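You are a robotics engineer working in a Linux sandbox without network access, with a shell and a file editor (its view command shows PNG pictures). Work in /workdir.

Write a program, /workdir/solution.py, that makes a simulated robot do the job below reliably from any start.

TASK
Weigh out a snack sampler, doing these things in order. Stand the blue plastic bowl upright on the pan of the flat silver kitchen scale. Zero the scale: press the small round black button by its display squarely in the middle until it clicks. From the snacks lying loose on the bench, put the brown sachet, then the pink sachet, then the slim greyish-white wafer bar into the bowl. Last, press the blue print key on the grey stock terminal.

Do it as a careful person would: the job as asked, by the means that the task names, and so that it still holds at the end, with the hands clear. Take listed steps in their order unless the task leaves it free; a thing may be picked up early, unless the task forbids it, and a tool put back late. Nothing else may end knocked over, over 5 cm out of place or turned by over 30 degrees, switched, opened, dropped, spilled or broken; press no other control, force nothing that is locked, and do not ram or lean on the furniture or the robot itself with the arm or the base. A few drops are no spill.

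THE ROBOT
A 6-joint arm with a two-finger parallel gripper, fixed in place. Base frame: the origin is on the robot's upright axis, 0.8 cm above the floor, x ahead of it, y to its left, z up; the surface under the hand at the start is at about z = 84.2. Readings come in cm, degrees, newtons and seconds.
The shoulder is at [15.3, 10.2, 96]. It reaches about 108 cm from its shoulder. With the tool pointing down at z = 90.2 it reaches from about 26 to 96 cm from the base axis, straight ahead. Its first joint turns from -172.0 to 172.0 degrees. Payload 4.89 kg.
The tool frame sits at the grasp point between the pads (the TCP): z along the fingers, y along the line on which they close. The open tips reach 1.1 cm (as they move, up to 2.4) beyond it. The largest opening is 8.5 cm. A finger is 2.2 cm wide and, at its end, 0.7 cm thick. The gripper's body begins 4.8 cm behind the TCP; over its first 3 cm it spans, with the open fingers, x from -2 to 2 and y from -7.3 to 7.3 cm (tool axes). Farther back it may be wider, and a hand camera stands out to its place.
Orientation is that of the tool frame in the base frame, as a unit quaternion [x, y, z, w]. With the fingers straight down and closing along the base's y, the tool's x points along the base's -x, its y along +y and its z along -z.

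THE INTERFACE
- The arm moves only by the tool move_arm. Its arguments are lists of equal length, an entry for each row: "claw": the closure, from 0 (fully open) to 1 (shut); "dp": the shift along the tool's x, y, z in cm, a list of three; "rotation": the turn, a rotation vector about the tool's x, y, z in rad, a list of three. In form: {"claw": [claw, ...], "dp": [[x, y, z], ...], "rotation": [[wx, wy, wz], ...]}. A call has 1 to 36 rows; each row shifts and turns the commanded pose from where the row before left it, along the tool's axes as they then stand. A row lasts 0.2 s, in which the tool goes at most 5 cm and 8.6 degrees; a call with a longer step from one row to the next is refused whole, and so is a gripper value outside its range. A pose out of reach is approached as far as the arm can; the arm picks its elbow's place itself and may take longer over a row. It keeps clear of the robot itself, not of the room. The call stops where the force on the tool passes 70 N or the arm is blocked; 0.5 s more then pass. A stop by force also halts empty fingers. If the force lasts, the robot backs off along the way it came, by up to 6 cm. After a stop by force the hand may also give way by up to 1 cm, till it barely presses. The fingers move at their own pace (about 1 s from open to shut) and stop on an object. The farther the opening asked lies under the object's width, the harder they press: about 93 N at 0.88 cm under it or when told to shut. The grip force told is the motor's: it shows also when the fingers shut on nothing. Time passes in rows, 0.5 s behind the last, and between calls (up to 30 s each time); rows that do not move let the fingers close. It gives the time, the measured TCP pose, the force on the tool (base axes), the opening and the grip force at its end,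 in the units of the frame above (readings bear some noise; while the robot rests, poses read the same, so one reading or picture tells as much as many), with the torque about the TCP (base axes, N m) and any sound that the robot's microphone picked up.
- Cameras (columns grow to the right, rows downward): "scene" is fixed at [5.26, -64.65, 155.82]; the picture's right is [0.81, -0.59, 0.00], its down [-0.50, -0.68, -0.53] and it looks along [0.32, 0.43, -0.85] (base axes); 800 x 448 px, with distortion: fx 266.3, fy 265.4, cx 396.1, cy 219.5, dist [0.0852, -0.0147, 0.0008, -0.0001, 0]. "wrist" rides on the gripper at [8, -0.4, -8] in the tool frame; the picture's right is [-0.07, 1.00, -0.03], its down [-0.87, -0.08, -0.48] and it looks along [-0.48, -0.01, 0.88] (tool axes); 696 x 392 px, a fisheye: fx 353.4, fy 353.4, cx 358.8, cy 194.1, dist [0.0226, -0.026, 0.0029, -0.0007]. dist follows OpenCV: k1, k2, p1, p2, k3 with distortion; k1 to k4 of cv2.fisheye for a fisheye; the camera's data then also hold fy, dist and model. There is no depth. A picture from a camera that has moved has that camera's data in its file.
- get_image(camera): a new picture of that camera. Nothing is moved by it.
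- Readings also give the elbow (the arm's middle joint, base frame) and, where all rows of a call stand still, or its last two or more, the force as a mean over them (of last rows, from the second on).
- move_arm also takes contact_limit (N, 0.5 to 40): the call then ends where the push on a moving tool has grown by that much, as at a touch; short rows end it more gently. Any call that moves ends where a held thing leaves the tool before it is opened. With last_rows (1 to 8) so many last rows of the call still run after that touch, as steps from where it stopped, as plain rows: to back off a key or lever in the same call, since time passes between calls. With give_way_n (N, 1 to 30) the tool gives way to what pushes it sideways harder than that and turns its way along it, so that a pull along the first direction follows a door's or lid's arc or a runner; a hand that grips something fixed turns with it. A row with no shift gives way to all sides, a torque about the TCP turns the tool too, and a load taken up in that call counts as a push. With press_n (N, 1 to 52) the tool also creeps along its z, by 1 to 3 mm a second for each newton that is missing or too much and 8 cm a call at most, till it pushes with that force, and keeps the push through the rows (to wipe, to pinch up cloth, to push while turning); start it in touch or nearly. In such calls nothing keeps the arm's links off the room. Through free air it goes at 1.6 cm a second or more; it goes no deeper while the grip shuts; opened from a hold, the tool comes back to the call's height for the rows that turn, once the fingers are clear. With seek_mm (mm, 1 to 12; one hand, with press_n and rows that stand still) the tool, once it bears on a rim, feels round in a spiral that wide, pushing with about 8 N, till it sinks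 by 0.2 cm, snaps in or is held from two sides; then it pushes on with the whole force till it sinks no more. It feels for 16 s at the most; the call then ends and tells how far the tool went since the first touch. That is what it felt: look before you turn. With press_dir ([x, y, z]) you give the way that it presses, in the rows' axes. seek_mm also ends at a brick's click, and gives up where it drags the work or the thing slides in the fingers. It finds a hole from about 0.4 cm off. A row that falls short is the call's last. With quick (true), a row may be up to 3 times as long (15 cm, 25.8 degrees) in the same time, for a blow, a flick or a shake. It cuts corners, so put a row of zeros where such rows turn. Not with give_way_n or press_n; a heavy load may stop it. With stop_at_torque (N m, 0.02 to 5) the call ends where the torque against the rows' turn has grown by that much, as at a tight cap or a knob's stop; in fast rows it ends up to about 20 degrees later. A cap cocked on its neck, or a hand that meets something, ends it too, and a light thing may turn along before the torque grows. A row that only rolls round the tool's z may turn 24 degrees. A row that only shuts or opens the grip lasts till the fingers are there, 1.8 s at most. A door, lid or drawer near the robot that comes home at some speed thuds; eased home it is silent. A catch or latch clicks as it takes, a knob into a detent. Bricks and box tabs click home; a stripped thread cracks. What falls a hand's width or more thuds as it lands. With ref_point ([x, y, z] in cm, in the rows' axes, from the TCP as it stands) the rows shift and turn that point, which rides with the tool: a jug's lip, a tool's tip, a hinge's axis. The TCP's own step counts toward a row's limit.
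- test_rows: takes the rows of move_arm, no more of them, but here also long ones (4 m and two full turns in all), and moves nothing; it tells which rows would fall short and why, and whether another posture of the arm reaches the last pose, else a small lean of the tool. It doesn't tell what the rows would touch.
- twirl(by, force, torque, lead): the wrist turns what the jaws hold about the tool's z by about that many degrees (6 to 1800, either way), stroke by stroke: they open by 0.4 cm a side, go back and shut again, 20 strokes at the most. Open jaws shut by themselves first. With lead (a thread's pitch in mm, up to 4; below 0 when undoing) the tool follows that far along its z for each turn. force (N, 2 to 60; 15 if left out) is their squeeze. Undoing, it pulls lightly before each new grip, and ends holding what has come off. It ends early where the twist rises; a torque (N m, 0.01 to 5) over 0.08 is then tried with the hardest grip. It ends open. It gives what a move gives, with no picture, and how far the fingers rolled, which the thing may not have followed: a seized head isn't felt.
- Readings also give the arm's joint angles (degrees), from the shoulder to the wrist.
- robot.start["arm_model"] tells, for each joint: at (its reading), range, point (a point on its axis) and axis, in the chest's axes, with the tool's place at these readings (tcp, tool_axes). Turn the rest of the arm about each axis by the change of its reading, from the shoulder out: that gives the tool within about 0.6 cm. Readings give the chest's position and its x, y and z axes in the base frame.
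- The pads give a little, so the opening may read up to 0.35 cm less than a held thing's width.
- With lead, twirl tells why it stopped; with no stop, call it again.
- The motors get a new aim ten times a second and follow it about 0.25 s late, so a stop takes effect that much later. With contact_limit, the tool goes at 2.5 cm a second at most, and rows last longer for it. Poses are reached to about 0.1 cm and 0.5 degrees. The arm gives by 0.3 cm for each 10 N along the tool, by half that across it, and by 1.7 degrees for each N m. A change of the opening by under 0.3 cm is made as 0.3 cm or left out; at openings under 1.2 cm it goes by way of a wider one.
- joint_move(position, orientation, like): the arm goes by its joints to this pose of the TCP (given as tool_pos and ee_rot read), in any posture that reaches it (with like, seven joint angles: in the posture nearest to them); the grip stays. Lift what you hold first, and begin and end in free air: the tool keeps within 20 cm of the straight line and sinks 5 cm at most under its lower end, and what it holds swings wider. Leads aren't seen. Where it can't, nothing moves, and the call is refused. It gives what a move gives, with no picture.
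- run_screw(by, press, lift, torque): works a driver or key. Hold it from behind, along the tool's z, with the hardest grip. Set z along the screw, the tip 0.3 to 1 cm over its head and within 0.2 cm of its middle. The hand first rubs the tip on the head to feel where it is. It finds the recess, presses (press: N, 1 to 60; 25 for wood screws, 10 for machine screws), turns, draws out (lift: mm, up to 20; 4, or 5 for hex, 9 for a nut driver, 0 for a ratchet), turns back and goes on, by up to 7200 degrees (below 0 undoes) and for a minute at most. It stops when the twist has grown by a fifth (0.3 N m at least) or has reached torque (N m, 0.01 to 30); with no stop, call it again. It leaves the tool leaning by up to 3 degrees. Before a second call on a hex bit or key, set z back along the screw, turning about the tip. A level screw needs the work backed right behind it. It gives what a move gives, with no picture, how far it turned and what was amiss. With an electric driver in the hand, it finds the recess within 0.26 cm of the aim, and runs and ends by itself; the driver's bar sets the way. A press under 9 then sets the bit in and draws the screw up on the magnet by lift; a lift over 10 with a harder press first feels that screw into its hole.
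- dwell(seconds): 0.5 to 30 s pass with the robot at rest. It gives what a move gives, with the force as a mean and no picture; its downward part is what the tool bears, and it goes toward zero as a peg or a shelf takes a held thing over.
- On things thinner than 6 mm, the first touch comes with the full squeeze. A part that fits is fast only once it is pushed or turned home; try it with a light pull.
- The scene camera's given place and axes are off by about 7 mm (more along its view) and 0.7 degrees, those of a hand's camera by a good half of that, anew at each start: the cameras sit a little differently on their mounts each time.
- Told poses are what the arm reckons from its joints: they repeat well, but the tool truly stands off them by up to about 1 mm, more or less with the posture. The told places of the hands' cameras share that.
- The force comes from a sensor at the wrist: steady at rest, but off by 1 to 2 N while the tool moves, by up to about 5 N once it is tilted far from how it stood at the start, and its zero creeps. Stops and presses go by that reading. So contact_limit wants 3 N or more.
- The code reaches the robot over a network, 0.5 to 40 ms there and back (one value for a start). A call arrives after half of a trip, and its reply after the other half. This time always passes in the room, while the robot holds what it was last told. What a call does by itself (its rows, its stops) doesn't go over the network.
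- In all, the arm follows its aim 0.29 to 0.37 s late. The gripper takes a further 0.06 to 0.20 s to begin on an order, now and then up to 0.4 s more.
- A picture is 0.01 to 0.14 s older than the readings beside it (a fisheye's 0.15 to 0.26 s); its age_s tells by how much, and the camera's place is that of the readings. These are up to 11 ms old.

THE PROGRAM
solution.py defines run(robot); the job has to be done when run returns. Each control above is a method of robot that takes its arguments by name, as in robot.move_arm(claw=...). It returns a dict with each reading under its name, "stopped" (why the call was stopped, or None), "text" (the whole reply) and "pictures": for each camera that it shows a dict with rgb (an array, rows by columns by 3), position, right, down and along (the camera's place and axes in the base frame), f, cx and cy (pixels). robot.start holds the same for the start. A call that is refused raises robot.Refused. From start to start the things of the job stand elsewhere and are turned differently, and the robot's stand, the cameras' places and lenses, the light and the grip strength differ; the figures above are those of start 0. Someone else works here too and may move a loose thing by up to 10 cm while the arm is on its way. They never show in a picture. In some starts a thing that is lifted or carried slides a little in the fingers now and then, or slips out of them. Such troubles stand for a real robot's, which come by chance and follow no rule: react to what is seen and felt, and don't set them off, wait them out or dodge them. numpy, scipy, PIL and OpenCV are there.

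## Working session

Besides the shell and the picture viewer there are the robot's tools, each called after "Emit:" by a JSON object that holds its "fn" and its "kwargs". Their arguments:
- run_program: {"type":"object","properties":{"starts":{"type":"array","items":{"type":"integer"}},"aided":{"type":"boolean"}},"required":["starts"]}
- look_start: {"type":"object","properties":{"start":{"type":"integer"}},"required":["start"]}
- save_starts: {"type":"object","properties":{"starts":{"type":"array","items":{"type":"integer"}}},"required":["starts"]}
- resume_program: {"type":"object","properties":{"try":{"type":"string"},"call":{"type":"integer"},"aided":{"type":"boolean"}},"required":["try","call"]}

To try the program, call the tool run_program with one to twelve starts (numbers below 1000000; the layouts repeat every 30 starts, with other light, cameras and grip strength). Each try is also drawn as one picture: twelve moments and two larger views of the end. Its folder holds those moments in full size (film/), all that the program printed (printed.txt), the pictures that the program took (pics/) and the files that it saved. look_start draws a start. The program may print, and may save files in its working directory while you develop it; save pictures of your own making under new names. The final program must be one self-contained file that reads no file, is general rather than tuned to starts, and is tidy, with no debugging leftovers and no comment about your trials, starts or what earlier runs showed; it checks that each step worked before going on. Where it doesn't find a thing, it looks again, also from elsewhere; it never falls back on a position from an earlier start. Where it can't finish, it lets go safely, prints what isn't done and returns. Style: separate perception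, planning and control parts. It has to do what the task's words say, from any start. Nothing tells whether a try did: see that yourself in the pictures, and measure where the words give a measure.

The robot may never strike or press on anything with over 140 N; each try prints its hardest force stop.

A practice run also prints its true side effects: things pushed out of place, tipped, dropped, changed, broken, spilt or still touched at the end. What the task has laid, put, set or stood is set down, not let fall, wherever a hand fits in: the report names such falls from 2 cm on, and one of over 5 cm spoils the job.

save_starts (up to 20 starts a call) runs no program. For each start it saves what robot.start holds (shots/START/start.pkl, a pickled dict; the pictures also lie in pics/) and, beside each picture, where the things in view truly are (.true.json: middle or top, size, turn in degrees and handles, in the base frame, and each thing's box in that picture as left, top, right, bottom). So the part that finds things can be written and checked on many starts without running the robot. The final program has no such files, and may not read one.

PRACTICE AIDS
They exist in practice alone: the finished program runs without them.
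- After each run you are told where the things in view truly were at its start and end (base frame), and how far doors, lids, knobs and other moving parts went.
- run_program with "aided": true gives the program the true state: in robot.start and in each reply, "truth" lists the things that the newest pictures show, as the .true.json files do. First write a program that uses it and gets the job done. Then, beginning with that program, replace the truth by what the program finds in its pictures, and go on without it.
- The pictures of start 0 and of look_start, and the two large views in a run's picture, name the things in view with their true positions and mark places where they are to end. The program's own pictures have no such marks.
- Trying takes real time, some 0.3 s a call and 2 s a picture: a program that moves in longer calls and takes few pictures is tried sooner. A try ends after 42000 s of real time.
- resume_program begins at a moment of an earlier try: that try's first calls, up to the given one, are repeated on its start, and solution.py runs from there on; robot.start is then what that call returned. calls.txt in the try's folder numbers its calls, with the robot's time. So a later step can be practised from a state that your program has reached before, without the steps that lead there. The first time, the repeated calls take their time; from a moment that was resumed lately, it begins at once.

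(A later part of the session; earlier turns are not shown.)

```bash
cd /workdir && cat src/h_job.py
```

```text
# ======================================================================================
# The job
# ======================================================================================

ATTEMPTS = 8
VIEWS_KEPT = 30
NEAREST, FARTHEST = 32.0, 103.0     # from the robot's axis, where things are looked for
TRAVEL_HEIGHT = 16.0        # of the TCP over the bench
CARRY_STEP = 3.0
RIM_OPENING = 3.6           # of the fingers, to pass over the bowl's wall
OFF_MIDDLE = 2.0            # how far the bowl may stand from the middle of the pan
ZERO_WIDTH = 3.4            # "0 g" is narrower than this, any other weight here wider


class Lookout:
    """Takes the wrist camera to where things may be, until it has seen them well."""

    def __init__(self, arm):
        self.arm, self.bench = arm, None
        self.wide_views = {}        # the latest views from afar, each with its scans by design

    @property
    def floor(self):
        return self.bench + TRAVEL_HEIGHT

    def remember(self, view):
        self.wide_views[view] = {}
        if len(self.wide_views) > VIEWS_KEPT:
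            del self.wide_views[next(iter(self.wide_views))]
        return view

    def measure_bench(self):
        """The bench's height, roughly, from views a little to the side of each other."""
        self.arm.grip(FULL_OPENING)
        self.remember(self.arm.look_from_room())
        start, first = self.arm.pose, self.remember(self.arm.look())
        heights = start.point[2] - np.arange(12.0, 65.0, 0.5)
        for side in (-90, 90, 0):
            self.arm.move(start.moved(10.0 * heading(bearing(start.point) + side)))
            height, agreement = surface_height(first, self.remember(self.arm.look()),
                                               start.point - 36.0 * UP, heights)
            if agreement > 0.2:
                self.bench = height
                return
        raise Setback("the bench wasn't seen")

    def overview(self, spot):
        self.arm.grip(FULL_OPENING)
        self.arm.travel(self.arm.first_reachable(overview_poses(spot), self.floor), self.floor)
        return self.remember(self.arm.look())

    def _hints(self, looks):
        """Where the wide views show something with one of these looks, likeliest first."""
        found = []
        for (view, scans), design in product(self.wide_views.items(), looks):
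            if design not in scans:
                centre, radius = (view.tool.point, 45.0) if view.tool else ((0.0, 0.0), FARTHEST)
                scans[design] = scan(view, design, self._resting(design, centre), radius)
            found += [sighting for sighting in scans[design] if sighting.score > FAINT
                      and NEAREST < level_distance(sighting.point) < FARTHEST]
        return [sighting.point for sighting in sorted(found, key=lambda s: -s.score)]

    def _resting(self, design, spot):
        return at_height(spot, self.bench + design.height)

    def _shows_bench(self, spot):
        """Whether the wide views agree that there is wood round the spot."""
        square = strip(spot - (12.0, 0.0, 0.0), spot + (12.0, 0.0, 0.0), 24.0)
        wood, seen = np.sum([bare_wood(view, square) for view in self.wide_views], 0)
        return np.mean(wood > 0.7 * seen) > 0.25

    def _search_rank(self, spot):
        """Spots that the wrist camera hasn't been over come first, and of these the near ones."""
        known = any(level_distance(spot, view.tool.point) < 18.0
                    for view in self.wide_views if view.tool)
        return known, level_distance(spot, self.arm.pose.point)

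    def _leads(self, looks, near):
        """Spots to look at: where the thing last was, where views hint at it, the whole bench."""
        grid = [np.array([x, y, self.bench]) for x, y in product(range(-90, 91, 20), repeat=2)
                if NEAREST < np.hypot(x, y) < FARTHEST]
        visited, asked_room = [], False

        def unvisited(spots, apart):
            return [s for s in spots if all(level_distance(s, v) > apart for v in visited)]

        while len(visited) < VIEWS_KEPT:
            spots = unvisited(near, 6.0) or unvisited(self._hints(looks[:2]), 6.0)
            if not spots and not asked_room:
                self.remember(self.arm.look_from_room())
                asked_room = True
                continue
            spots = spots or sorted(filter(self._shows_bench, unvisited(grid, 11.0)),
                                    key=self._search_rank)
            if not spots:
                return
            visited.append(spots[0])
            yield spots[0]

    def candidates(self, looks, near=()):
        """Good sightings, from above, of a thing that has one of these looks."""
        for spot in self._leads(looks, near):
            try:
                view = self.overview(self._resting(looks[0], spot))
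            except Setback:
                continue
            sighting = likeliest(scan(view, design, self._resting(design, spot), 14.0, cell=0.35)[0]
                                 for design in looks)
            if sighting.score > SURE:
                yield refine(sighting, cell=0.25, stretch=0.2)

    def find(self, looks, near=()):
        for sighting in self.candidates(looks, near):
            return sighting
        raise Setback(f"the {looks[0].name} wasn't found")

    def find_close(self, rough, pose):
        """The sighting checked and refined from a pose just over it.

        A faint likeness confirms its place; only a convincing one overrules it."""
        self.arm.travel(pose, self.floor)
        view = self.arm.look()
        spots = [rough.view.slide_to(rough.point, rough.point[2] + rise)
                 for rise in ((0.0,) if rough.design.on_wood else (-1.2, 0.0, 1.2))]
        sighting = likeliest(scan(view, rough.design, spot, 4.0, cell=0.3)[0] for spot in spots)
        unmoved = (min(level_distance(sighting.point, spot) for spot in spots) < 1.6
                   and abs(wrap(sighting.angle - rough.angle)) < 15.0)
        if sighting.score < (FAINT if unmoved else SURE):
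            raise Setback(f"the {rough.design.name} isn't where it was seen")
        if rough.design.on_wood:
            return refine(sighting)
        return triangulated(refine(sighting, stretch=0.2), rough)

    def scale_near(self, button, radius):
        """The scale if its button is near this point, else None, and the view of it."""
        pose = self.arm.first_reachable([display_pose(button, bearing(button))], self.floor)
        self.arm.travel(pose, self.floor)
        view = self.arm.look()
        return find_scale(view, button, radius), view

    def find_scale(self):
        """The scale, known by its button; the button also serves to calibrate the camera."""
        for body in self.candidates([SCALE]):
            corners = [body.spot(*(sign * BUTTON_ON_SCALE)) for sign in (1, -1)]
            for corner in sorted(corners, key=level_distance):
                scale, view = self.scale_near(corner, 5.0)
                if scale:
                    button = self._calibrate_on(scale.button, view)
                    self.bench = button[2] - TARE_BUTTON.height
                    return Scale(button, (find_scale(view, button, 2.0) or scale).angle)
        raise Setback("the kitchen scale wasn't found")

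    def _calibrate_on(self, button, first_view):
        sightings = [(first_view, button)]
        for pose in calibration_poses(button):
            self.arm.move(pose)
            view = self.arm.look()
            point = find_button(view, button, 5.0)
            if point is not None:
                sightings.append((view, point))
        mount, button, miss = calibrate(sightings)
        if len(sightings) < 5 or miss > 5.0:
            raise Setback("the views of the scale's button don't agree")
        self.arm.mount.shift, self.arm.mount.turn = mount.shift, mount.turn
        return button

    def find_bowl(self, near=()):
        """The bowl's rim, measured in two views, and the view from straight above."""
        rough = self.find([BOWL], near)
        view, outward = rough.view, bearing(rough.point)
        self.arm.move(Pose(rough.point, attitude(outward, 25.0, outward + 90)).backed(18.0))
        start = Ring(rough.point, BOWL.body.size[0] / 2, UP)
        rim, share = fit_ring([view, self.arm.look()], start, (3.0, 1.5, 0.8, 0.6), blueness)
        if share < 0.5 or abs(rim.radius / start.radius - 1) > 0.15:
            raise Setback("the bowl's rim wasn't made out")
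        return (replace(rim, normal=UP) if rim.tilt < 6.0 else rim), view


def rim_again(view, rim):
    """The rim of the standing bowl, measured anew in one view."""
    found, share = fit_ring([view], rim, (2.5, 1.0, 0.6), blueness)
    if share < 0.35 or abs(found.radius - rim.radius) > 1.0:
        raise Setback("the bowl isn't where it stood")
    return replace(found, radius=rim.radius)


class Job:
    """The steps of the task. Each raises a Setback unless it has seen that it worked."""

    def __init__(self, robot):
        self.arm = Arm(robot)
        self.lookout = Lookout(self.arm)
        self.scale = self.rim = self.contents = None
        self.taken_from = None      # the pose and the opening at which a held thing was taken
        self.last_seen = {}         # by name, the places at which to look for a thing first
        self.searches = Counter()   # by name, how often a snack has been looked for
        self.grasps = Counter()     # by name, how often a snack has been gripped
        self.blocked = []           # the places at which the fingers didn't get down

    def steps(self):
        yield "find the scale", self.find_scale
        yield "stand the bowl on the scale", self.stand_bowl
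        yield "zero the scale", self.zero_scale
        for snack in SNACKS:
            yield f"put the {snack.design.name} into the bowl", partial(self.put_in_bowl, snack)
        yield "press the print key", self.press_print

    def persist(self, name, step):
        """Try a step until it works or the attempts run out; tells which."""
        for _ in range(ATTEMPTS):
            try:
                step()
                return True
            except (Setback, self.arm.robot.Refused) as setback:
                print(f"Setback while trying to {name}: {setback}")
                self.clear_hand()
        return False

    def clear_hand(self):
        """Set a held thing down where it came from, and lift the open hand clear."""
        if self.lookout.bench is None:
            return
        if self.taken_from:
            (pose, opening), self.taken_from = self.taken_from, None
            with suppress(Setback):
                self.arm.travel(pose.moved(3.5 * UP), self.lookout.floor, CARRY_STEP)
                self.arm.feel(pose, step=0.3)
            self.arm.grip(opening)
        with suppress(Setback):
            self.arm.move(raised(self.arm.pose, self.lookout.floor))
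        self.arm.grip(FULL_OPENING)

    def carry(self, *waypoints, step=CARRY_STEP):
        """Move with a held thing; if the move is stopped, see whether it is still held."""
        try:
            self.arm.move(*waypoints, step=step)
        except Setback:
            if not self.arm.holds():
                self.taken_from = None
            raise

    def find_scale(self):
        if self.lookout.bench is None:
            self.lookout.measure_bench()
        self.scale = self.lookout.find_scale()

    def look_at_scale(self):
        """A view of the display; notes it if the scale has been shifted."""
        scale, view = self.lookout.scale_near(self.scale.button, 13.0)
        if scale is None:
            raise Setback("the scale's button and display weren't seen")
        if (level_distance(scale.button, self.scale.button) > 0.3
                or abs(wrap(scale.angle - self.scale.angle)) > 4.0):
            self.scale = scale
        return view

    def bowl_stands(self):
        return self.rim.tilt == 0 and level_distance(self.rim.centre, self.scale.pan) < OFF_MIDDLE

    def stand_bowl(self):
        self.rim, view = self.lookout.find_bowl(self.last_seen.get(BOWL.name, ()))
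        self.last_seen[BOWL.name] = [self.rim.centre]
        if not self.bowl_stands():
            self.move_bowl(view)
            self.last_seen[BOWL.name] = [self.scale.pan]
            self.rim, view = self.lookout.find_bowl([self.scale.pan])
        self.look_at_scale()
        if not self.bowl_stands():
            raise Setback("the bowl doesn't stand in the middle of the pan")

    def move_bowl(self, view):
        arm, bench, pan = self.arm, self.lookout.bench, self.scale.pan
        yaw = bearing(self.rim.centre + pan)
        side = bowl_sides(view, self.rim, yaw, bench)[0]
        grasp = rim_grasp(self.rim, yaw, side)
        place = rim_grasp(Ring(pan + BOWL.height * UP, self.rim.radius, UP), yaw, side)
        arm.grip(RIM_OPENING)
        arm.travel(grasp.backed(4.0), self.lookout.floor)
        rim_now = rim_again(arm.look(), self.rim)
        if level_distance(rim_now.centre, self.rim.centre) > 1.1:
            raise Setback("the bowl has been moved")
        if arm.feel(grasp, step=0.5):
            raise Setback("a finger met the bowl's rim")
        arm.grip(0.2)
        if not arm.holds():
            arm.grip(RIM_OPENING)
            raise Setback("the fingers shut beside the bowl's wall")
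        self.taken_from = grasp, RIM_OPENING
        lift = 3.5 if way_is_clear(view, self.rim, self.scale, bench) else 6.5
        floor = max(place.point[2], grasp.point[2]) + lift
        self.carry(*route(arm.pose, place.moved(3.5 * UP), floor))
        if not arm.feel(place.moved(-1.5 * UP)):
            raise Setback("the bowl didn't touch the pan")
        arm.grip(RIM_OPENING)
        self.taken_from = None
        arm.move(arm.pose.backed(5.0), step=2.0)

    def press(self, pose):
        """Press a key with the shut fingers; tells whether it clicked."""
        self.arm.grip(0.0)
        self.arm.move(pose.backed(2.5))
        if self.arm.feel(pose.backed(0.6), step=0.4):
            raise Setback("the fingers met something over the key")
        clicked = self.arm.push_till_click()
        self.arm.move(pose.backed(3.0))
        return clicked

    def zero_scale(self):
        yaw = bearing(self.scale.pan - self.scale.button)
        above = pressing_poses(self.scale.button, yaw)[0].backed(7.5)
        self.arm.travel(above, self.lookout.floor)
        view = self.arm.look()
        button = find_button(view, self.scale.button, 1.5)
        if button is None or bowl_crowds_button(view, self.scale):
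            self.stand_bowl()
            raise Setback("the button wasn't seen to lie free")
        clicked = self.press(pressing_poses(button, yaw)[0])
        self.clear_hand()
        width = reading_width(self.look_at_scale(), self.scale)
        if not (clicked if width is None else width < ZERO_WIDTH):
            raise Setback("the scale doesn't show zero")
        self.contents = self.look_into_bowl()

    def look_into_bowl(self):
        """A chart of the bowl's contents; a bowl that has been shifted is first stood anew."""
        above = Pose(self.rim.centre, attitude(bearing(self.rim.centre))).backed(12.0)
        self.arm.travel(above, self.lookout.floor)
        self.arm.grip(FULL_OPENING)
        view = self.arm.look()
        with suppress(Setback):
            self.rim = rim_again(view, self.rim)
            if self.bowl_stands():
                return bowl_contents(view, self.rim)
        self.stand_bowl()
        raise Setback("the bowl had been shifted")

    def lies_in_bowl(self, snack, just_laid):
        """Whether the bowl has gained something of the snack's size, within its rim.

        Unless it was just laid there, it also has to be known by its colour. A snack
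        that can't be laid any better may jut out with its smaller part."""
        contents = self.look_into_bowl()
        *areas, tone = addition(self.contents, contents, self.rim.radius)
        inside, outside = np.divide(areas, np.prod(snack.design.body.size))
        overhang = 0.15 if self.searches[snack.name] < 3 else inside
        known = just_laid or snack_with_tone(tone) is snack
        gained = known and inside > 0.22 and outside < overhang
        if gained:
            self.contents = contents
        return gained

    def put_in_bowl(self, snack):
        if self.grasps[snack.name] and self.lies_in_bowl(snack, just_laid=False):
            return
        self.lay_in_bowl(snack, *self.take(snack))
        if not self.lies_in_bowl(snack, just_laid=True):
            raise Setback("it doesn't lie within the bowl")

    def take(self, snack):
        """Grip the snack; gives the view of it in the fingers, and its place along the tool's x."""
        arm, lookout = self.arm, self.lookout

        def best_grasp(sighting):
            self.last_seen[snack.name] = [sighting.point]
            return arm.first_reachable(snack_grasps(snack, sighting, self.rim, self.blocked),
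                                       lookout.floor)

        looks = snack.looks(self.grasps[snack.name] > 0)
        if not self.searches[snack.name]:
            looks = looks[:1]
        self.searches[snack.name] += 1
        rough = lookout.find(looks, self.last_seen.get(snack.name, ()))
        sighting = lookout.find_close(rough, raised(best_grasp(rough), rough.point[2] + 5.0))
        grasp = best_grasp(sighting)
        arm.grip(snack.wide_opening)
        arm.travel(grasp.moved(3.5 * UP), arm.pose.point[2])
        arm.feel(grasp.moved(-1.4 * UP))
        if arm.pose.point[2] > grasp.point[2] + 0.7:
            self.blocked.append(grasp.point)
            raise Setback("a finger came down on something")
        arm.pinch(snack.holding_opening(self.grasps[snack.name]))
        gripped = arm.look()
        if clutter(gripped, grip_window(gripped, snack.design)) < 0.4 and not arm.holds():
            arm.grip(snack.wide_opening)
            raise Setback("it didn't lie between the fingers")
        self.grasps[snack.name] += 1
        self.taken_from = arm.pose, snack.wide_opening
        return gripped, arm.pose.to_tool(sighting.point)[0]

    def check_grip(self, snack, gripped):
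        """A view of the held snack, and how far it has slid.

        A snack that seems to be gone may yet be held, so the fingers still open low."""
        view = self.arm.look()
        slide, likeness = slide_in_grip(gripped, view, snack.design)
        if likeness > snack.held_likeness:
            return view, slide if abs(slide) > 0.7 else 0.0
        if self.arm.holds():
            return view, 0.0
        pose, opening = self.taken_from
        self.taken_from = pose.moved(1.5 * UP), opening
        raise Setback("it is no longer seen or felt between the fingers")

    def lay_in_bowl(self, snack, gripped, offset):
        arm, origin = self.arm, self.arm.pose.point
        height = max(self.rim.centre[2] + 6.0, origin[2] + 4.0)
        self.carry(raised(arm.pose, origin[2] + 3.0), step=1.0)
        self.carry(raised(arm.pose, height))
        self.check_grip(snack, gripped)
        self.last_seen[snack.name] = list(np.linspace(self.rim.centre, origin, 5))
        self.carry(raised(laying_pose(snack, arm.opening, offset, self.scale, self.rim), height))
        view, slide = self.check_grip(snack, gripped)
        self.rim = rim_again(view, self.rim)
        rest = laying_pose(snack, arm.opening, offset + slide, self.scale, self.rim)
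        self.carry(raised(rest, self.rim.centre[2] + 4.0))
        arm.feel(rest, step=0.4)
        arm.grip(snack.width + 0.3)
        self.taken_from = None
        arm.move(raised(arm.pose, height), step=1.0)

    def press_print(self):
        def best_pose(key):
            return self.arm.first_reachable(pressing_poses(key.point, key.angle - 90),
                                            key.point[2] + 9.0)

        rough = self.lookout.find([PRINT_KEY])
        key = self.lookout.find_close(rough, raised(best_pose(rough), rough.point[2] + 9.0))
        if not self.press(best_pose(key)):
            raise Setback("the key didn't click")


def run(robot):
    job = Job(robot)
    left = list(job.steps())
    while left and job.persist(*left[0]):
        left.pop(0)
    job.clear_hand()
    print("Not done: " + "; ".join(name for name, _ in left) if left else "All steps are done.")
```

```bash
cd /workdir && cat src/a_head.py src/b_view.py src/d_measure.py
```

```text
"""Weigh out a snack sampler: bowl on the scale, tare, three snacks into the bowl, print.

The file has four parts: perception (pictures to places), planning (places to tool
poses), control (tool poses to calls of the robot) and the job, which runs the steps
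and checks each of them. Lengths are in cm, angles in degrees, forces in newtons.
"""
from collections import Counter
from contextlib import suppress
from dataclasses import dataclass, replace
from functools import partial
from itertools import product

import cv2
import numpy as np
from scipy.ndimage import gaussian_filter1d
from scipy.optimize import least_squares
from scipy.spatial.transform import Rotation

UP = np.array([0.0, 0.0, 1.0])
FULL_OPENING = 8.5


def wrap(angle, period=360.0):
    return (angle + period / 2) % period - period / 2


def heading(angle):
    """The level unit vector at this angle from the base's x."""
    return np.array([np.cos(np.radians(angle)), np.sin(np.radians(angle)), 0.0])


def bearing(vector):
    return float(np.degrees(np.arctan2(vector[1], vector[0])))


def level_distance(a, b=(0.0, 0.0)):
    return float(np.hypot(a[0] - b[0], a[1] - b[1]))


def at_height(point, z):
    return np.array([point[0], point[1], z], float)


def turn_about(axis, angle):
    return Rotation.from_rotvec(np.radians(angle) * np.asarray(axis, float)).as_matrix()


def tip_reach(opening):
    """How far the fingertips stand beyond the TCP: they swing forward as they shut."""
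    return float(np.sqrt(5.715 ** 2 - (opening / 2 - 0.49) ** 2) - 3.27)


@dataclass(frozen=True)
class Pose:
    """A pose of the tool: the TCP, and the tool's axes as columns."""
    point: np.ndarray
    axes: np.ndarray

    def moved(self, shift):
        return Pose(self.point + shift, self.axes)

    def backed(self, distance):
        """The pose drawn back along the fingers."""
        return self.moved(-distance * self.axes[:, 2])

    def to_base(self, local):
        return self.point + np.asarray(local, float) @ self.axes.T

    def to_tool(self, point):
        return (np.asarray(point, float) - self.point) @ self.axes


# ======================================================================================
# Perception
# ======================================================================================

def shrunk(mask, cells):
    return cv2.erode(mask.astype(np.uint8), np.ones((2 * cells + 1,) * 2)) > 0


class Mount:
    """How far a camera truly sits from where it is told to be, in its own axes."""

    def __init__(self, shift=(0.0, 0.0, 0.0), turn=(0.0, 0.0, 0.0)):
        self.shift, self.turn = np.array(shift), np.array(turn)


class View:
    """A picture with its camera's geometry; from the wrist, also the tool's pose."""

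    def __init__(self, picture, mount, tool=None, opening=FULL_OPENING):
        self.mount, self.tool = mount, tool
        self.told_origin = np.array(picture["position"], float)
        self.told_axes = np.array([picture[k] for k in ("right", "down", "along")], float)
        self.focal = np.array([picture["f"], picture.get("fy", picture["f"])])
        self.middle = np.array([picture["cx"], picture["cy"]])
        self.fisheye = picture.get("model") == "fisheye"
        self.dist = np.append(np.asarray(picture.get("dist", ()), float), np.zeros(5))[:5]
        self.free = self._free_pixels(picture["rgb"].shape[:2], opening)
        self.tone = self._tones(picture["rgb"])

    def frame(self, mount=None):
        """The camera's true place, and its axes as rows."""
        mount = mount or self.mount
        return (self.told_origin + mount.shift @ self.told_axes,
                Rotation.from_rotvec(mount.turn).as_matrix() @ self.told_axes)

    def pixels(self, points, mount=None):
        """Where points show; far outside the picture for those that the lens can't see."""
        origin, axes = self.frame(mount)
        local = (np.asarray(points, float) - origin) @ axes.T
        depth = np.maximum(local[..., 2], 1e-3)
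        x, y = local[..., 0] / depth, local[..., 1] / depth
        radius = np.maximum(np.hypot(x, y), 1e-9)
        if self.fisheye:
            angle = np.arctan(radius)
            gain = angle * np.polyval([*self.dist[3::-1], 1.0], angle ** 2) / radius
            u, v = x * gain, y * gain
        else:
            k1, k2, p1, p2, k3 = self.dist
            gain = np.polyval([k3, k2, k1, 1.0], np.minimum(radius, 1.8) ** 2)
            u = x * gain + 2 * p1 * x * y + p2 * (radius ** 2 + 2 * x * x)
            v = y * gain + 2 * p2 * x * y + p1 * (radius ** 2 + 2 * y * y)
        found = np.stack([u, v], -1) * self.focal + self.middle
        return np.where(radius[..., None] < 8.0, found, -1e4)

    def slide_to(self, point, z):
        """The point at height z on the line of sight through this one."""
        origin = self.frame()[0]
        return origin + (point - origin) * (z - origin[2]) / (point[2] - origin[2])

    def sample(self, points):
        """The tones at a two-dimensional array of points, and which of them are in sight."""
        where = self.pixels(points).astype(np.float32)
        seen = cv2.remap(self.free, where, None, cv2.INTER_NEAREST) > 0
        tones = cv2.remap(self.tone, where, None, cv2.INTER_LINEAR,
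                          borderMode=cv2.BORDER_REPLICATE)
        return tones * seen[..., None], seen

    def _free_pixels(self, shape, opening):
        """The pixels that neither the fingers nor the rim of the lens hide."""
        if self.tool is None:
            return np.ones(shape, np.uint8)
        free = np.zeros(shape, np.uint8)
        cv2.circle(free, tuple(int(v) for v in self.middle), int(0.95 * self.focal[0]), 1, -1)
        gap, tip = opening / 2, tip_reach(opening)
        for side in (-1, 1):
            pad = ((-1.5, 1.5), (gap - 0.4, gap + 1.7), (tip - 4.0, tip + 0.4))
            links = ((-2.3, 2.3), (gap - 2.0, gap + 4.2), (tip - 7.0, tip - 3.2))
            for xs, ys, zs in (pad, links):
                corners = [(x, side * y, z) for x in xs for y in ys for z in zs]
                outline = self.pixels(self.tool.to_base(corners)).astype(np.int32)
                cv2.fillConvexPoly(free, cv2.convexHull(outline), 0)
        return free

    def _tones(self, rgb):
        """Log brightness, red over green and green over blue, against the bench's wood.

        Measured so, a thing's colour hardly depends on the light or on the camera."""
        red, green, blue = np.moveaxis(np.log(np.asarray(rgb, np.float32) + 10.0), -1, 0)
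        tones = np.stack([(red + green + blue) / 3, red - green, green - blue], -1)
        warm = tones[(self.free > 0) & (tones[..., 0] > 3.9) & (tones[..., 1] > 0.05)
                     & (tones[..., 1] < 0.6) & (tones[..., 2] > 0.18)]
        if len(warm) < 1000:
            return tones - np.float32([np.median(tones[..., 0]), 0.27, 0.35])
        wood = np.median(warm, 0)
        for _ in range(3):
            apart = np.linalg.norm(warm[:, 1:] - wood[1:], axis=1)
            wood = np.median(warm[apart <= np.median(apart)], 0)
        return tones - wood


class Chart:
    """A view redrawn on a level plane, with columns along `angle` and rows across it."""

    def __init__(self, view, centre, half_size, cell, angle=0.0):
        self.centre, self.cell, self.angle = np.asarray(centre, float), cell, angle
        self.half = np.round(np.broadcast_to(half_size, 2) / cell).astype(int)
        self.along, self.across = np.meshgrid(*(np.arange(-n, n + 1) * cell for n in self.half))
        self.tone, self.seen = view.sample(self.point(self.along, self.across))

    def point(self, along, across):
        return (self.centre + np.multiply.outer(along, heading(self.angle))
                + np.multiply.outer(across, heading(self.angle + 90)))


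@dataclass(frozen=True)
class Ring:
    """A circle in space: the bowl's rim, or the button's outline."""
    centre: np.ndarray
    radius: float
    normal: np.ndarray

    @property
    def tilt(self):
        return float(np.degrees(np.arccos(min(self.normal[2], 1.0))))

    def outward(self, angle):
        """The unit vector in the ring's plane toward this compass angle."""
        direction = heading(angle) - self.normal * (heading(angle) @ self.normal)
        return direction / np.linalg.norm(direction)


def blueness(tones):
    return np.clip((-tones[..., 1] - tones[..., 2] - 0.6) / 0.7, 0, 1)


def darkness(tones):
    return -np.exp(tones[..., 0])


def ring_edge(view, ring, span, quality):
    """The points within `span` of the ring where `quality` falls off outward."""
    radii = ring.radius + np.linspace(-span, span, 81)
    spokes = np.array([ring.outward(angle) for angle in range(0, 360, 4)])
    tones, seen = view.sample(ring.centre + spokes[:, None] * radii[:, None])
    values = gaussian_filter1d(quality(tones), 2.5, axis=1)
    fall = (values[:, :-8] - values[:, 8:]) * (seen[:, :-8] & seen[:, 8:])
    best = np.argmax(fall, 1)
    good = (fall.max(1) > 0.08) & seen[np.arange(len(best)), np.minimum(best + 12, 80)]
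    return (ring.centre + spokes * radii[best + 4, None])[good]


def fit_ring(views, ring, spans, quality):
    """The ring fitted to its edge in the views, and the share of its round that fits.

    One view gives its place in its own plane; more views give its height and tilt too."""
    share, unknowns = 0.0, 3 if len(views) == 1 else 6
    for span in spans:
        edges = [(view.frame()[0], ring_edge(view, ring, span, quality)) for view in views]
        if min(len(points) for _, points in edges) < 20:
            return ring, 0.0

        def changed(values, start=ring):
            x, y, growth, z, tilt_x, tilt_y = np.append(values, np.zeros(3))[:6]
            normal = start.normal + (tilt_x, tilt_y, 0.0)
            return Ring(start.centre + (x, y, z), start.radius + growth,
                        normal / np.linalg.norm(normal))

        def misfit(values, edges=edges):
            trial, errors = changed(values), []
            for origin, points in edges:
                rays = points - origin
                rays *= ((trial.centre - origin) @ trial.normal / (rays @ trial.normal))[:, None]
                errors.append(np.linalg.norm(origin + rays - trial.centre, axis=1) - trial.radius)
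            return np.concatenate(errors)

        tolerance = 0.06 + 0.025 * ring.radius
        fit = least_squares(misfit, np.zeros(unknowns), loss="soft_l1", f_scale=tolerance / 3)
        ring, share = changed(fit.x), np.sum(np.abs(fit.fun) < tolerance) / (90 * len(views))
    return ring, float(share)


def find_button(view, near, radius):
    """The middle of the tare button within `radius` of a point at its height, or None."""
    for rough in scan(view, TARE_BUTTON, near, radius, cell=0.15):
        if rough.score > LIKELY:
            start = Ring(rough.point, BUTTON_RADIUS, UP)
            ring, share = fit_ring([view], start, (0.45, 0.35), darkness)
            if share > 0.65 and abs(ring.radius / start.radius - 1) < 0.25:
                return ring.centre
    return None


def calibrate(sightings):
    """The wrist camera's mount from one point sighted in views from several sides.

    Returns the mount, the point, and by how many pixels the worst sighting misses."""
    pixels = [view.pixels(point) for view, point in sightings]

    def misfit(values):
        mount = Mount(values[3:6], values[6:])
        errors = [view.pixels(values[:3], mount) - pixel
                  for (view, _), pixel in zip(sightings, pixels)]
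        return np.concatenate(errors + [mount.shift * (0.6, 0.6, 0.2), mount.turn * 25.0])

    fit = least_squares(misfit, np.append(sightings[0][1], np.zeros(6)), x_scale="jac")
    return Mount(fit.x[3:6], fit.x[6:]), fit.x[:3], float(np.abs(fit.fun[:-6]).max())


def triangulated(sighting, other):
    """The sighting at the height where its line of sight meets that of another one."""
    def gap(z):
        return level_distance(*(s.view.slide_to(s.point, z) for s in (sighting, other)))

    z = min(sighting.point[2] + np.arange(-2.5, 2.6, 0.1), key=gap)
    return replace(sighting, point=sighting.view.slide_to(sighting.point, z))


def surface_height(first, second, centre, heights):
    """The height at which the wood and the low things on it line up in two views."""
    def agreement(z):
        details, shared = [], True
        for view in (first, second):
            point = first.slide_to(centre, z)
            span = first.frame()[0][2] - z
            chart = Chart(view, point, 0.8 * span, span / 130)
            fine = chart.tone - cv2.GaussianBlur(chart.tone, (0, 0), 4)
            details.append(np.tanh(cv2.GaussianBlur(fine, (0, 0), 0.8) / 0.03))
            wood = np.linalg.norm(chart.tone[..., 1:], axis=-1) < 0.12
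            shared &= shrunk(chart.seen, 7) & ~shrunk(~wood, 2)
        a, b = (detail[shared] for detail in details)
        return 2 * (a * b).sum() / ((a * a).sum() + (b * b).sum() + 300.0)

    scores = [agreement(z) for z in heights]
    return float(heights[int(np.argmax(scores))]), float(max(scores))
```

```bash
cd /workdir && cat src/e_checks.py src/f_plan.py src/g_control.py
```

```text
@dataclass(frozen=True)
class Scale:
    """The scale's place: its button, and the compass angle from its display to its pan."""
    button: np.ndarray
    angle: float

    def spot(self, place):
        along, across = place - BUTTON_ON_SCALE
        return self.button + along * heading(self.angle) + across * heading(self.angle + 90)

    @property
    def pan(self):
        return self.spot(PAN_ON_SCALE) - UP * (TARE_BUTTON.height - SCALE.height)

    def display_chart(self, view, cell):
        return Chart(view, self.spot(DISPLAY_ON_SCALE), np.divide(DISPLAY.size, 2) + 0.7,
                     cell, self.angle + 90)


def find_scale(view, near, radius):
    """The scale, from its button near a point and the greenish display beside it, or None."""
    button = find_button(view, near, radius)
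    if button is None:
        return None

    def contrast(angle):
        chart = Scale(button, angle).display_chart(view, 0.15)
        green = chart.tone[..., 2] - chart.tone[..., 1]
        inside = DISPLAY.cover(chart.along, chart.across, 0.1) > 0.5
        sides = [green[~inside & (chart.across * side > 0)].mean() for side in (-1, 1)]
        return (green[inside].mean() - np.mean(sides) - 0.25 * np.ptp(sides)) * chart.seen.mean()

    scores = gaussian_filter1d([contrast(angle) for angle in range(360)], 2.0, mode="wrap")
    return Scale(button, wrap(float(np.argmax(scores)))) if scores.max() > 0.04 else None


def reading_width(view, scale):
    """How wide the text in the scale's display is, or None if it can't be made out."""
    chart = scale.display_chart(view, 0.06)
    inside = DISPLAY.cover(chart.along, chart.across, 0.06, -0.2) > 0.5
    brightness = cv2.GaussianBlur(chart.tone[..., 0], (0, 0), 1.0)
    ink = cv2.morphologyEx(brightness, cv2.MORPH_BLACKHAT, np.ones((15, 15))) * inside
    if ink.max() < 0.2 or not chart.seen[inside].all():
        return None
    return float(np.ptp(chart.along[0, (ink > 0.4 * ink.max()).sum(0) >= 3]))


def bowl_crowds_button(view, scale):
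    """Whether the bowl takes up the room that the hand needs over the button."""
    beside = scale.spot(BUTTON_ON_SCALE + (1.8, 0.0)) + BOWL.height * UP
    return blueness(Chart(view, beside, (0.5, 3.0), 0.2, scale.angle).tone).mean() > 0.75


def bare_wood(view, points):
    """Which of a two-dimensional array of points show bare bench, and which are in sight."""
    tones, seen = view.sample(points)
    return seen & (np.linalg.norm(tones[..., 1:], axis=-1) < 0.14) & (tones[..., 0] > -0.7), seen


def clutter(view, points):
    """The share of the points at which something lies on the bench."""
    wood, seen = bare_wood(view, points)
    return float(np.mean(seen & ~wood))


def grip_window(view, design, shift=(0.0, 0.0, 0.0)):
    """A grid of points on the half of a gripped snack that the wrist camera sees."""
    length, width = design.body.size
    x, y = np.meshgrid(np.arange(1.5, length / 2 - 0.6, 0.12),
                       np.arange(-0.4 * width, 0.4 * width, 0.12))
    return view.tool.to_base(np.stack([x, y, np.full_like(x, 1.3)], -1) + shift)


def slide_in_grip(gripped, now, design):
    """How far a snack has slid along the tool's x since it was gripped, and the share
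    of it that still looks the same there.

    A plain wrapper matches all along itself, so the match nearest to its end is taken."""
    def blurred(view, shift):
        tones, seen = view.sample(grip_window(view, design, shift))
        return cv2.GaussianBlur(tones * np.float32([0.25, 1, 1]), (0, 0), 1.5), shrunk(seen, 2)

    def likeness(shift):
        image, seen = blurred(now, shift)
        change = (image - model)[seen & model_seen]
        if len(change) < 0.5 * seen.size:
            return 0.0
        change -= np.clip(np.median(change, 0), -light, light)
        return float(np.exp(-(change ** 2).sum(1) / 0.1 ** 2).mean())

    model, model_seen = blurred(gripped, np.zeros(3))
    light = np.float32([0.08, 0.02, 0.02])
    best = max(product(np.arange(-3.0, 3.1, 0.3), (-0.25, 0.0, 0.25), (0.0, 0.5, 1.0, 1.5)),
               key=lambda shift: likeness(shift) * np.exp(0.11 * shift[0]))
    return float(best[0]), likeness(best)


def bowl_contents(view, rim):
    """A chart of the bowl with what lies in it and over its rim."""
    return Chart(view, rim.centre, 0.85 * BOWL.body.size[0], 0.15)


def addition(before, after, radius):
    """What is new to the bowl: its areas in cm2 within the rim and outside it, and its tone."""
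    change = cv2.GaussianBlur((after.tone - before.tone) * np.float32([0.5, 1, 1]), (0, 0), 2.0)
    changed = (np.linalg.norm(change, axis=-1) > 0.2) & before.seen & after.seen
    _, blobs = cv2.connectedComponents((~shrunk(~shrunk(changed, 3), 3)).astype(np.uint8))
    beyond = np.hypot(after.along, after.across) - radius
    inside = (blobs > 0) & (beyond < -0.7)
    outside = np.isin(blobs, blobs[inside]) & (beyond > 0.3)
    wrapper = inside & changed & (blueness(after.tone) < 0.5)
    tone = np.median(after.tone[wrapper], 0) if wrapper.any() else np.array(BOWL.body.tone)
    return inside.sum() * after.cell ** 2, outside.sum() * after.cell ** 2, tone


# ======================================================================================
# Planning
# ======================================================================================

STRAIGHT_DOWN = np.diag([-1.0, 1.0, -1.0])
WRIST_MIDDLE = -20.0        # the yaw, from straight outward, with the last joint at mid-range
EASY_REACH = 88.0           # beyond this the arm has to draw in as it rises
BOWL_WALL_LEAN = 18.5
GRASP_OFFSETS = (0.0, -1.0, 1.0, -2.0, 2.0)     # along a snack, from its middle
GRASP_SHIFTS = (0.0, -0.3, 0.3, -0.5, 0.5)      # across it, as a share of half the opening
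GRASP_LEANS = (0, 8, -8, 15, -15, -22, -30)     # a lean over 0 brings the camera lower


@dataclass(frozen=True)
class Snack:
    """A snack and how it is handled."""
    design: Design
    label: Patch            # on its back
    squeeze: float          # the opening that holds it, as a share of its width
    tip_height: float       # of the fingertips over the pan when it rests in the bowl
    turn: float             # how it is laid in the bowl, from straight outward
    held_likeness: float    # how much of its look it keeps, for all its gloss, while carried
    tone_in_bowl: tuple     # its overall tone in the bowl's shade

    @property
    def name(self):
        return self.design.name

    @property
    def width(self):
        return self.design.body.size[1]

    @property
    def wide_opening(self):
        return min(self.width + 2.0, FULL_OPENING)

    def looks(self, gripped):
        """Face up or face down on the bench, or face up on a low thing.

        Once it has been gripped it has a waist, and may have fallen on the bowl's rim."""
        front = replace(self.design, waist=0.25 if gripped else 0.0)
        back = replace(front, patches=(front.body, self.label), trust=0.9 if gripped else 0.76)
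        low = replace(front, height=2.8, margin=0.0, on_wood=False, trust=0.95)
        return [front, back, low] + ([replace(low, height=6.5)] if gripped else [])

    def holding_opening(self, earlier_grips):
        """A wrapper stays narrower where it has been gripped, so later grips go closer."""
        return (self.squeeze - 0.08 * min(earlier_grips, 3)) * self.width


SNACKS = (
    Snack(BROWN_SACHET, SACHET_LABEL, squeeze=0.65, tip_height=1.3, turn=45.0,
          held_likeness=0.22, tone_in_bowl=(-0.51, 0.0, -0.16)),
    Snack(PINK_SACHET, SACHET_LABEL, squeeze=0.62, tip_height=2.5, turn=45.0,
          held_likeness=0.36, tone_in_bowl=(-0.19, 0.05, -0.3)),
    Snack(WAFER_BAR, BAR_LABEL, squeeze=0.56, tip_height=4.3, turn=-45.0,
          held_likeness=0.6, tone_in_bowl=(0.07, -0.11, -0.33)))


def snack_with_tone(tone):
    """The snack that comes nearest to this tone when it lies in the bowl."""
    return min(SNACKS, key=lambda snack: np.linalg.norm((tone - snack.tone_in_bowl) * (1, 2, 1)))


def attitude(yaw, lean=0.0, toward=0.0):
    """Fingers down with the camera looking along `yaw`, then leant toward a compass angle."""
    return turn_about(heading(toward - 90), lean) @ turn_about(UP, yaw) @ STRAIGHT_DOWN


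def lean_of(direction):
    """The shortest turn that takes the upright to this direction."""
    axis = np.cross(UP, direction)
    return Rotation.from_rotvec(axis / np.sinc(np.arcsin(np.linalg.norm(axis)) / np.pi))


def coordinates(pose):
    """A pose as its point, its lean, and its yaw counted within the last joint's range."""
    lean = lean_of(-pose.axes[:, 2])
    middle = bearing(pose.point) + WRIST_MIDDLE
    yaw = middle + wrap(bearing(lean.inv().apply(-pose.axes[:, 0])) - middle)
    return np.concatenate([pose.point, np.degrees(lean.as_rotvec()), [yaw]])


def poses_between(start, goal, step, turn):
    """Poses from after the start up to the goal, at most `step` and `turn` apart."""
    first = coordinates(start)
    change = coordinates(goal) - first
    count = 1 + int(max(np.linalg.norm(change[:3]) / step,
                        (np.linalg.norm(change[3:6]) + abs(change[6])) / turn))
    return [Pose(c[:3], Rotation.from_rotvec(np.radians(c[3:6])).as_matrix() @ attitude(c[6]))
            for c in first + np.outer(np.arange(1, count + 1) / count, change)]


def raised(pose, z):
    """The pose lifted to height z at least, and drawn in where the arm is stretched."""
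    rise = max(z - pose.point[2], 0.0)
    inward = np.clip(level_distance(pose.point) - EASY_REACH, 0.0, 0.4 * rise)
    return pose.moved(rise * UP - inward * heading(bearing(pose.point)))


def route(start, goal, floor):
    """Waypoints to the goal that cross the bench no lower than `floor`."""
    return [raised(pose, floor) for pose in (start, goal) if pose.point[2] < floor - 0.3] + [goal]


def overview_poses(spot):
    """Poses from which the wrist camera sees the bench round a spot, best first."""
    outward = bearing(spot)
    least = np.clip(1.5 * (level_distance(spot) - 78.0), 0.0, 25.0)
    leans = ((least, 0), (least + 10, 0), (least + 20, 0), (20, -90), (20, 90))
    poses = [Pose(spot, attitude(outward, lean, outward + toward)) for lean, toward in leans]
    return [Pose(pose.to_base((3.5, 0.0, -27.0)), pose.axes) for pose in poses]


def display_pose(button, yaw):
    """A slanting look at the button and the display, which keeps the glare off them."""
    return Pose(button, attitude(yaw, 20.0, yaw)).backed(12.0)


def calibration_poses(button):
    """Looks at the button from many sides; the looks past it show how far off the lens is."""
    outward = bearing(button)

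    def look(yaw, distance, lean=0.0, toward=0.0, past=0.0):
        return Pose(button + past * heading(outward + toward),
                    attitude(outward + yaw, lean, outward + toward)).backed(distance)

    return [look(45, 12.0, lean=20, toward=-45), look(90, 10.0, past=8.0),
            look(0, 10.0, lean=15, toward=180), look(-90, 10.0, past=8.0),
            look(-45, 12.0, lean=20, toward=45), look(0, 12.0, toward=-90, past=9.0),
            look(0, 22.0, toward=90, past=12.0)]


def rim_grasp(rim, yaw, side):
    """The pose with the bowl's wall between the fingers, on the left (90) or right (-90)."""
    point = rim.centre + (rim.radius - 0.3) * rim.outward(yaw + side) - 0.2 * rim.normal
    axes = attitude(yaw, BOWL_WALL_LEAN, yaw + side + 180)
    return Pose(point, lean_of(rim.normal).as_matrix() @ axes)


def strip(start, end, width):
    """A grid of points on the level strip between two points."""
    across = width * heading(bearing(end - start) + 90)
    return np.linspace(start, end, 30)[:, None] + np.linspace(-across / 2, across / 2, 15)


def bowl_sides(view, rim, yaw, bench):
    """The two sides on which the bowl can be taken, the freer one first."""
    def crowding(side):
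        centre, outward = at_height(rim.centre, bench), heading(yaw + side)
        return clutter(view, strip(centre + (rim.radius + 2) * outward,
                                   centre + (rim.radius + 5) * outward, 5.0))

    return sorted((90, -90), key=crowding)


def way_is_clear(view, rim, scale, bench):
    """Whether only bare bench lies between the bowl and the scale."""
    start, end = at_height(rim.centre, bench), at_height(scale.pan, bench)
    points = strip(start, end, 1.6 * rim.radius)
    local = (points - scale.spot(np.zeros(2))) @ turn_about(UP, scale.angle)
    off_scale = SCALE.body.cover(local[..., 0], local[..., 1], 0.1, 2.5) < 0.5
    off_bowl = np.linalg.norm(points - view.slide_to(rim.centre, bench), axis=-1) > rim.radius + 3
    return np.mean(off_scale & off_bowl & ~bare_wood(view, points)[0]) < 0.02


def hand_meets_bowl(pose, opening, rim):
    """Whether the finger links or the camera would come against the bowl."""
    span = opening / 2 + 3.5
    parts = pose.to_base([(0, -span, -5.0), (0, span, -5.0), (8.0, 0, -6.0)])
    return any(level_distance(part, rim.centre) < rim.radius + room
               for part, room in zip(parts, (1.0, 1.0, 3.5)))


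def crowding_beside(sighting, along, across):
    """The share of a fingertip's place by a snack that is taken up by some other thing."""
    x, y = np.meshgrid(along + np.linspace(-1.4, 1.4, 20), across + np.linspace(-0.4, 0.4, 9))
    ground = sighting.spot(x[..., None], y[..., None]) - sighting.design.height * UP
    wood, seen = bare_wood(sighting.view, ground)
    return float(np.mean(seen & ~wood & (sighting.design.body.cover(x, y, 0.1) < 0.5)))


def snack_grasps(snack, sighting, rim, blocked):
    """Poses with the open fingertips on the ground at both sides of the snack, best first.

    The hand leans only along the snack, so that both tips stay equally low. Once its way
    down has been blocked, it seeks more room, if need be with a tip on the wrapper's edge."""
    outward, gap = bearing(sighting.point), snack.wide_opening / 2
    hemmed_in = any(level_distance(sighting.point, place) < 5.0 for place in blocked)
    shifts, room = (np.multiply(GRASP_SHIFTS, gap), 1.4) if hemmed_in else ([0.0], 0.7)
    options = []
    for offset, shift in product(GRASP_OFFSETS, shifts):
        spot = sighting.spot(offset, shift) - snack.design.height * UP
        cost = 0.6 * abs(offset) + 0.9 * abs(shift) + 4 * sum(
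            crowding_beside(sighting, offset, shift + side * (gap + room)) for side in (-1, 1))
        for yaw, lean in product((sighting.angle, sighting.angle + 180), GRASP_LEANS):
            twist = abs(wrap(yaw - outward - WRIST_MIDDLE / 2))
            if twist <= 150:
                pose = Pose(spot, attitude(yaw, lean, yaw))
                pose = pose.backed(tip_reach(2 * gap) + 1.1 * np.tan(np.radians(abs(lean))))
                options.append((cost + twist / 60 + 0.3 * abs(lean)
                                + 10 * hand_meets_bowl(pose, 2 * gap, rim), pose))
    return [pose for _, pose in sorted(options, key=lambda option: option[0])
            if all(level_distance(pose.point, place) > 0.7 for place in blocked)]


def laying_pose(snack, opening, offset, scale, rim):
    """The pose that rests a snack, held `offset` along the tool's x, in the bowl's middle."""
    height = scale.pan[2] + snack.tip_height + tip_reach(opening)
    axes = attitude(bearing(rim.centre) + snack.turn)
    return Pose(at_height(rim.centre, height) - offset * axes[:, 0], axes)


def pressing_poses(spot, yaw):
    """Poses with the shut fingertips on a key, the upright one first."""
    return [Pose(spot, attitude(yaw, lean, bearing(spot))).backed(tip_reach(0.0))
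            for lean in (0.0, 8.0, 16.0)]


# ======================================================================================
# Control
# ======================================================================================

ROWS_PER_CALL = 36
TOUCH_FORCE = 3.5
PRESS_FORCES = (8, 16, 26, 38, 52)


class Setback(Exception):
    """A step didn't go as planned."""


def closure(opening):
    return float(np.clip(1 - opening / FULL_OPENING, 0, 1))


class Arm:
    """Moves the tool by poses in the base frame, and keeps the newest readings."""

    def __init__(self, robot):
        self.robot, self.mount = robot, Mount()
        self._note(robot.start)
        self.claw = closure(self.opening)

    def _note(self, reply):
        self.pose = Pose(np.array(reply["tool_pos"], float),
                         Rotation.from_quat(reply["ee_rot"]).as_matrix())
        self.opening = reply["grip_width"]
        return reply

    def _path(self, waypoints, step, turn=8.0):
        path = [self.pose]
        for goal in waypoints:
            path += poses_between(path[-1], goal, step, turn)
        return path

    def _rows(self, path):
        pairs = list(zip(path, path[1:]))
        return {"claw": [self.claw] * len(pairs),
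                "dp": [a.to_tool(b.point).tolist() for a, b in pairs],
                "rotation": [Rotation.from_matrix(a.axes.T @ b.axes).as_rotvec().tolist()
                             for a, b in pairs]}

    def _follow(self, path, **options):
        for first in range(0, len(path) - 1, ROWS_PER_CALL):
            rows = self._rows(path[first:first + ROWS_PER_CALL + 1])
            reply = self._note(self.robot.move_arm(**rows, **options))
            if reply["stopped"]:
                break
        return reply

    def first_reachable(self, poses, floor):
        """The first of the poses that the arm can get to by a route over `floor`."""
        for pose in poses:
            path = self._path(route(self.pose, pose, floor), step=4.5)
            picks = np.linspace(0, len(path) - 1, min(len(path), ROWS_PER_CALL + 1))
            rows = self._rows([path[round(pick)] for pick in picks])
            if not self.robot.test_rows(**rows).get("would fall short"):
                return pose
        raise Setback("the place is out of reach")

    def move(self, *waypoints, step=4.5):
        """Go through the waypoints, `step` cm in a row."""
        stopped = self._follow(self._path(waypoints, step))["stopped"]
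        if stopped or np.linalg.norm(self.pose.point - waypoints[-1].point) > 1.5:
            raise Setback(stopped or "the arm fell short")

    def travel(self, goal, floor, step=4.5):
        self.move(*route(self.pose, goal, floor), step=step)

    def feel(self, goal, step=0.2):
        """Creep toward the goal; tells whether a touch ended the move."""
        return bool(self._follow(self._path([goal], step), contact_limit=TOUCH_FORCE)["stopped"])

    def push_till_click(self):
        """Push along the fingers, harder and harder; tells whether a click was heard."""
        return any("click" in str(self._follow([self.pose] * 8, press_n=force).get("heard"))
                   for force in PRESS_FORCES)

    def grip(self, opening):
        self.claw = closure(opening)
        if abs(self.opening - opening) > 0.15:
            self._follow([self.pose] * 2)

    def pinch(self, opening):
        """Shut the fingers with their tips held level, so that they get under a low thing."""
        for _ in range(3):
            count = 2 + int(abs(self.opening - opening) / 0.35)
            widths = np.linspace(self.opening, opening, count)
            path = [self.pose.backed(tip_reach(width) - tip_reach(widths[0])) for width in widths]
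            rows = self._rows(path) | {"claw": [closure(width) for width in widths[1:]]}
            self.claw = closure(opening)
            if not self._note(self.robot.move_arm(**rows))["stopped"]:
                return

    def holds(self):
        """Whether the fingers bear on something other than each other, however softly."""
        forces = [self._note(self.robot.dwell(seconds=0.5))["gripper_force"] for _ in range(5)]
        return self.opening > 0.12 and np.mean(forces) > 0.2

    def look(self):
        """A view from the wrist, taken once the arm is at rest."""
        self._note(self.robot.dwell(seconds=0.5))
        picture = self.robot.get_image(camera="wrist")["pictures"]["wrist"]
        return View(picture, self.mount, self.pose, self.opening)

    def look_from_room(self):
        return View(self.robot.get_image(camera="scene")["pictures"]["scene"], Mount())
```

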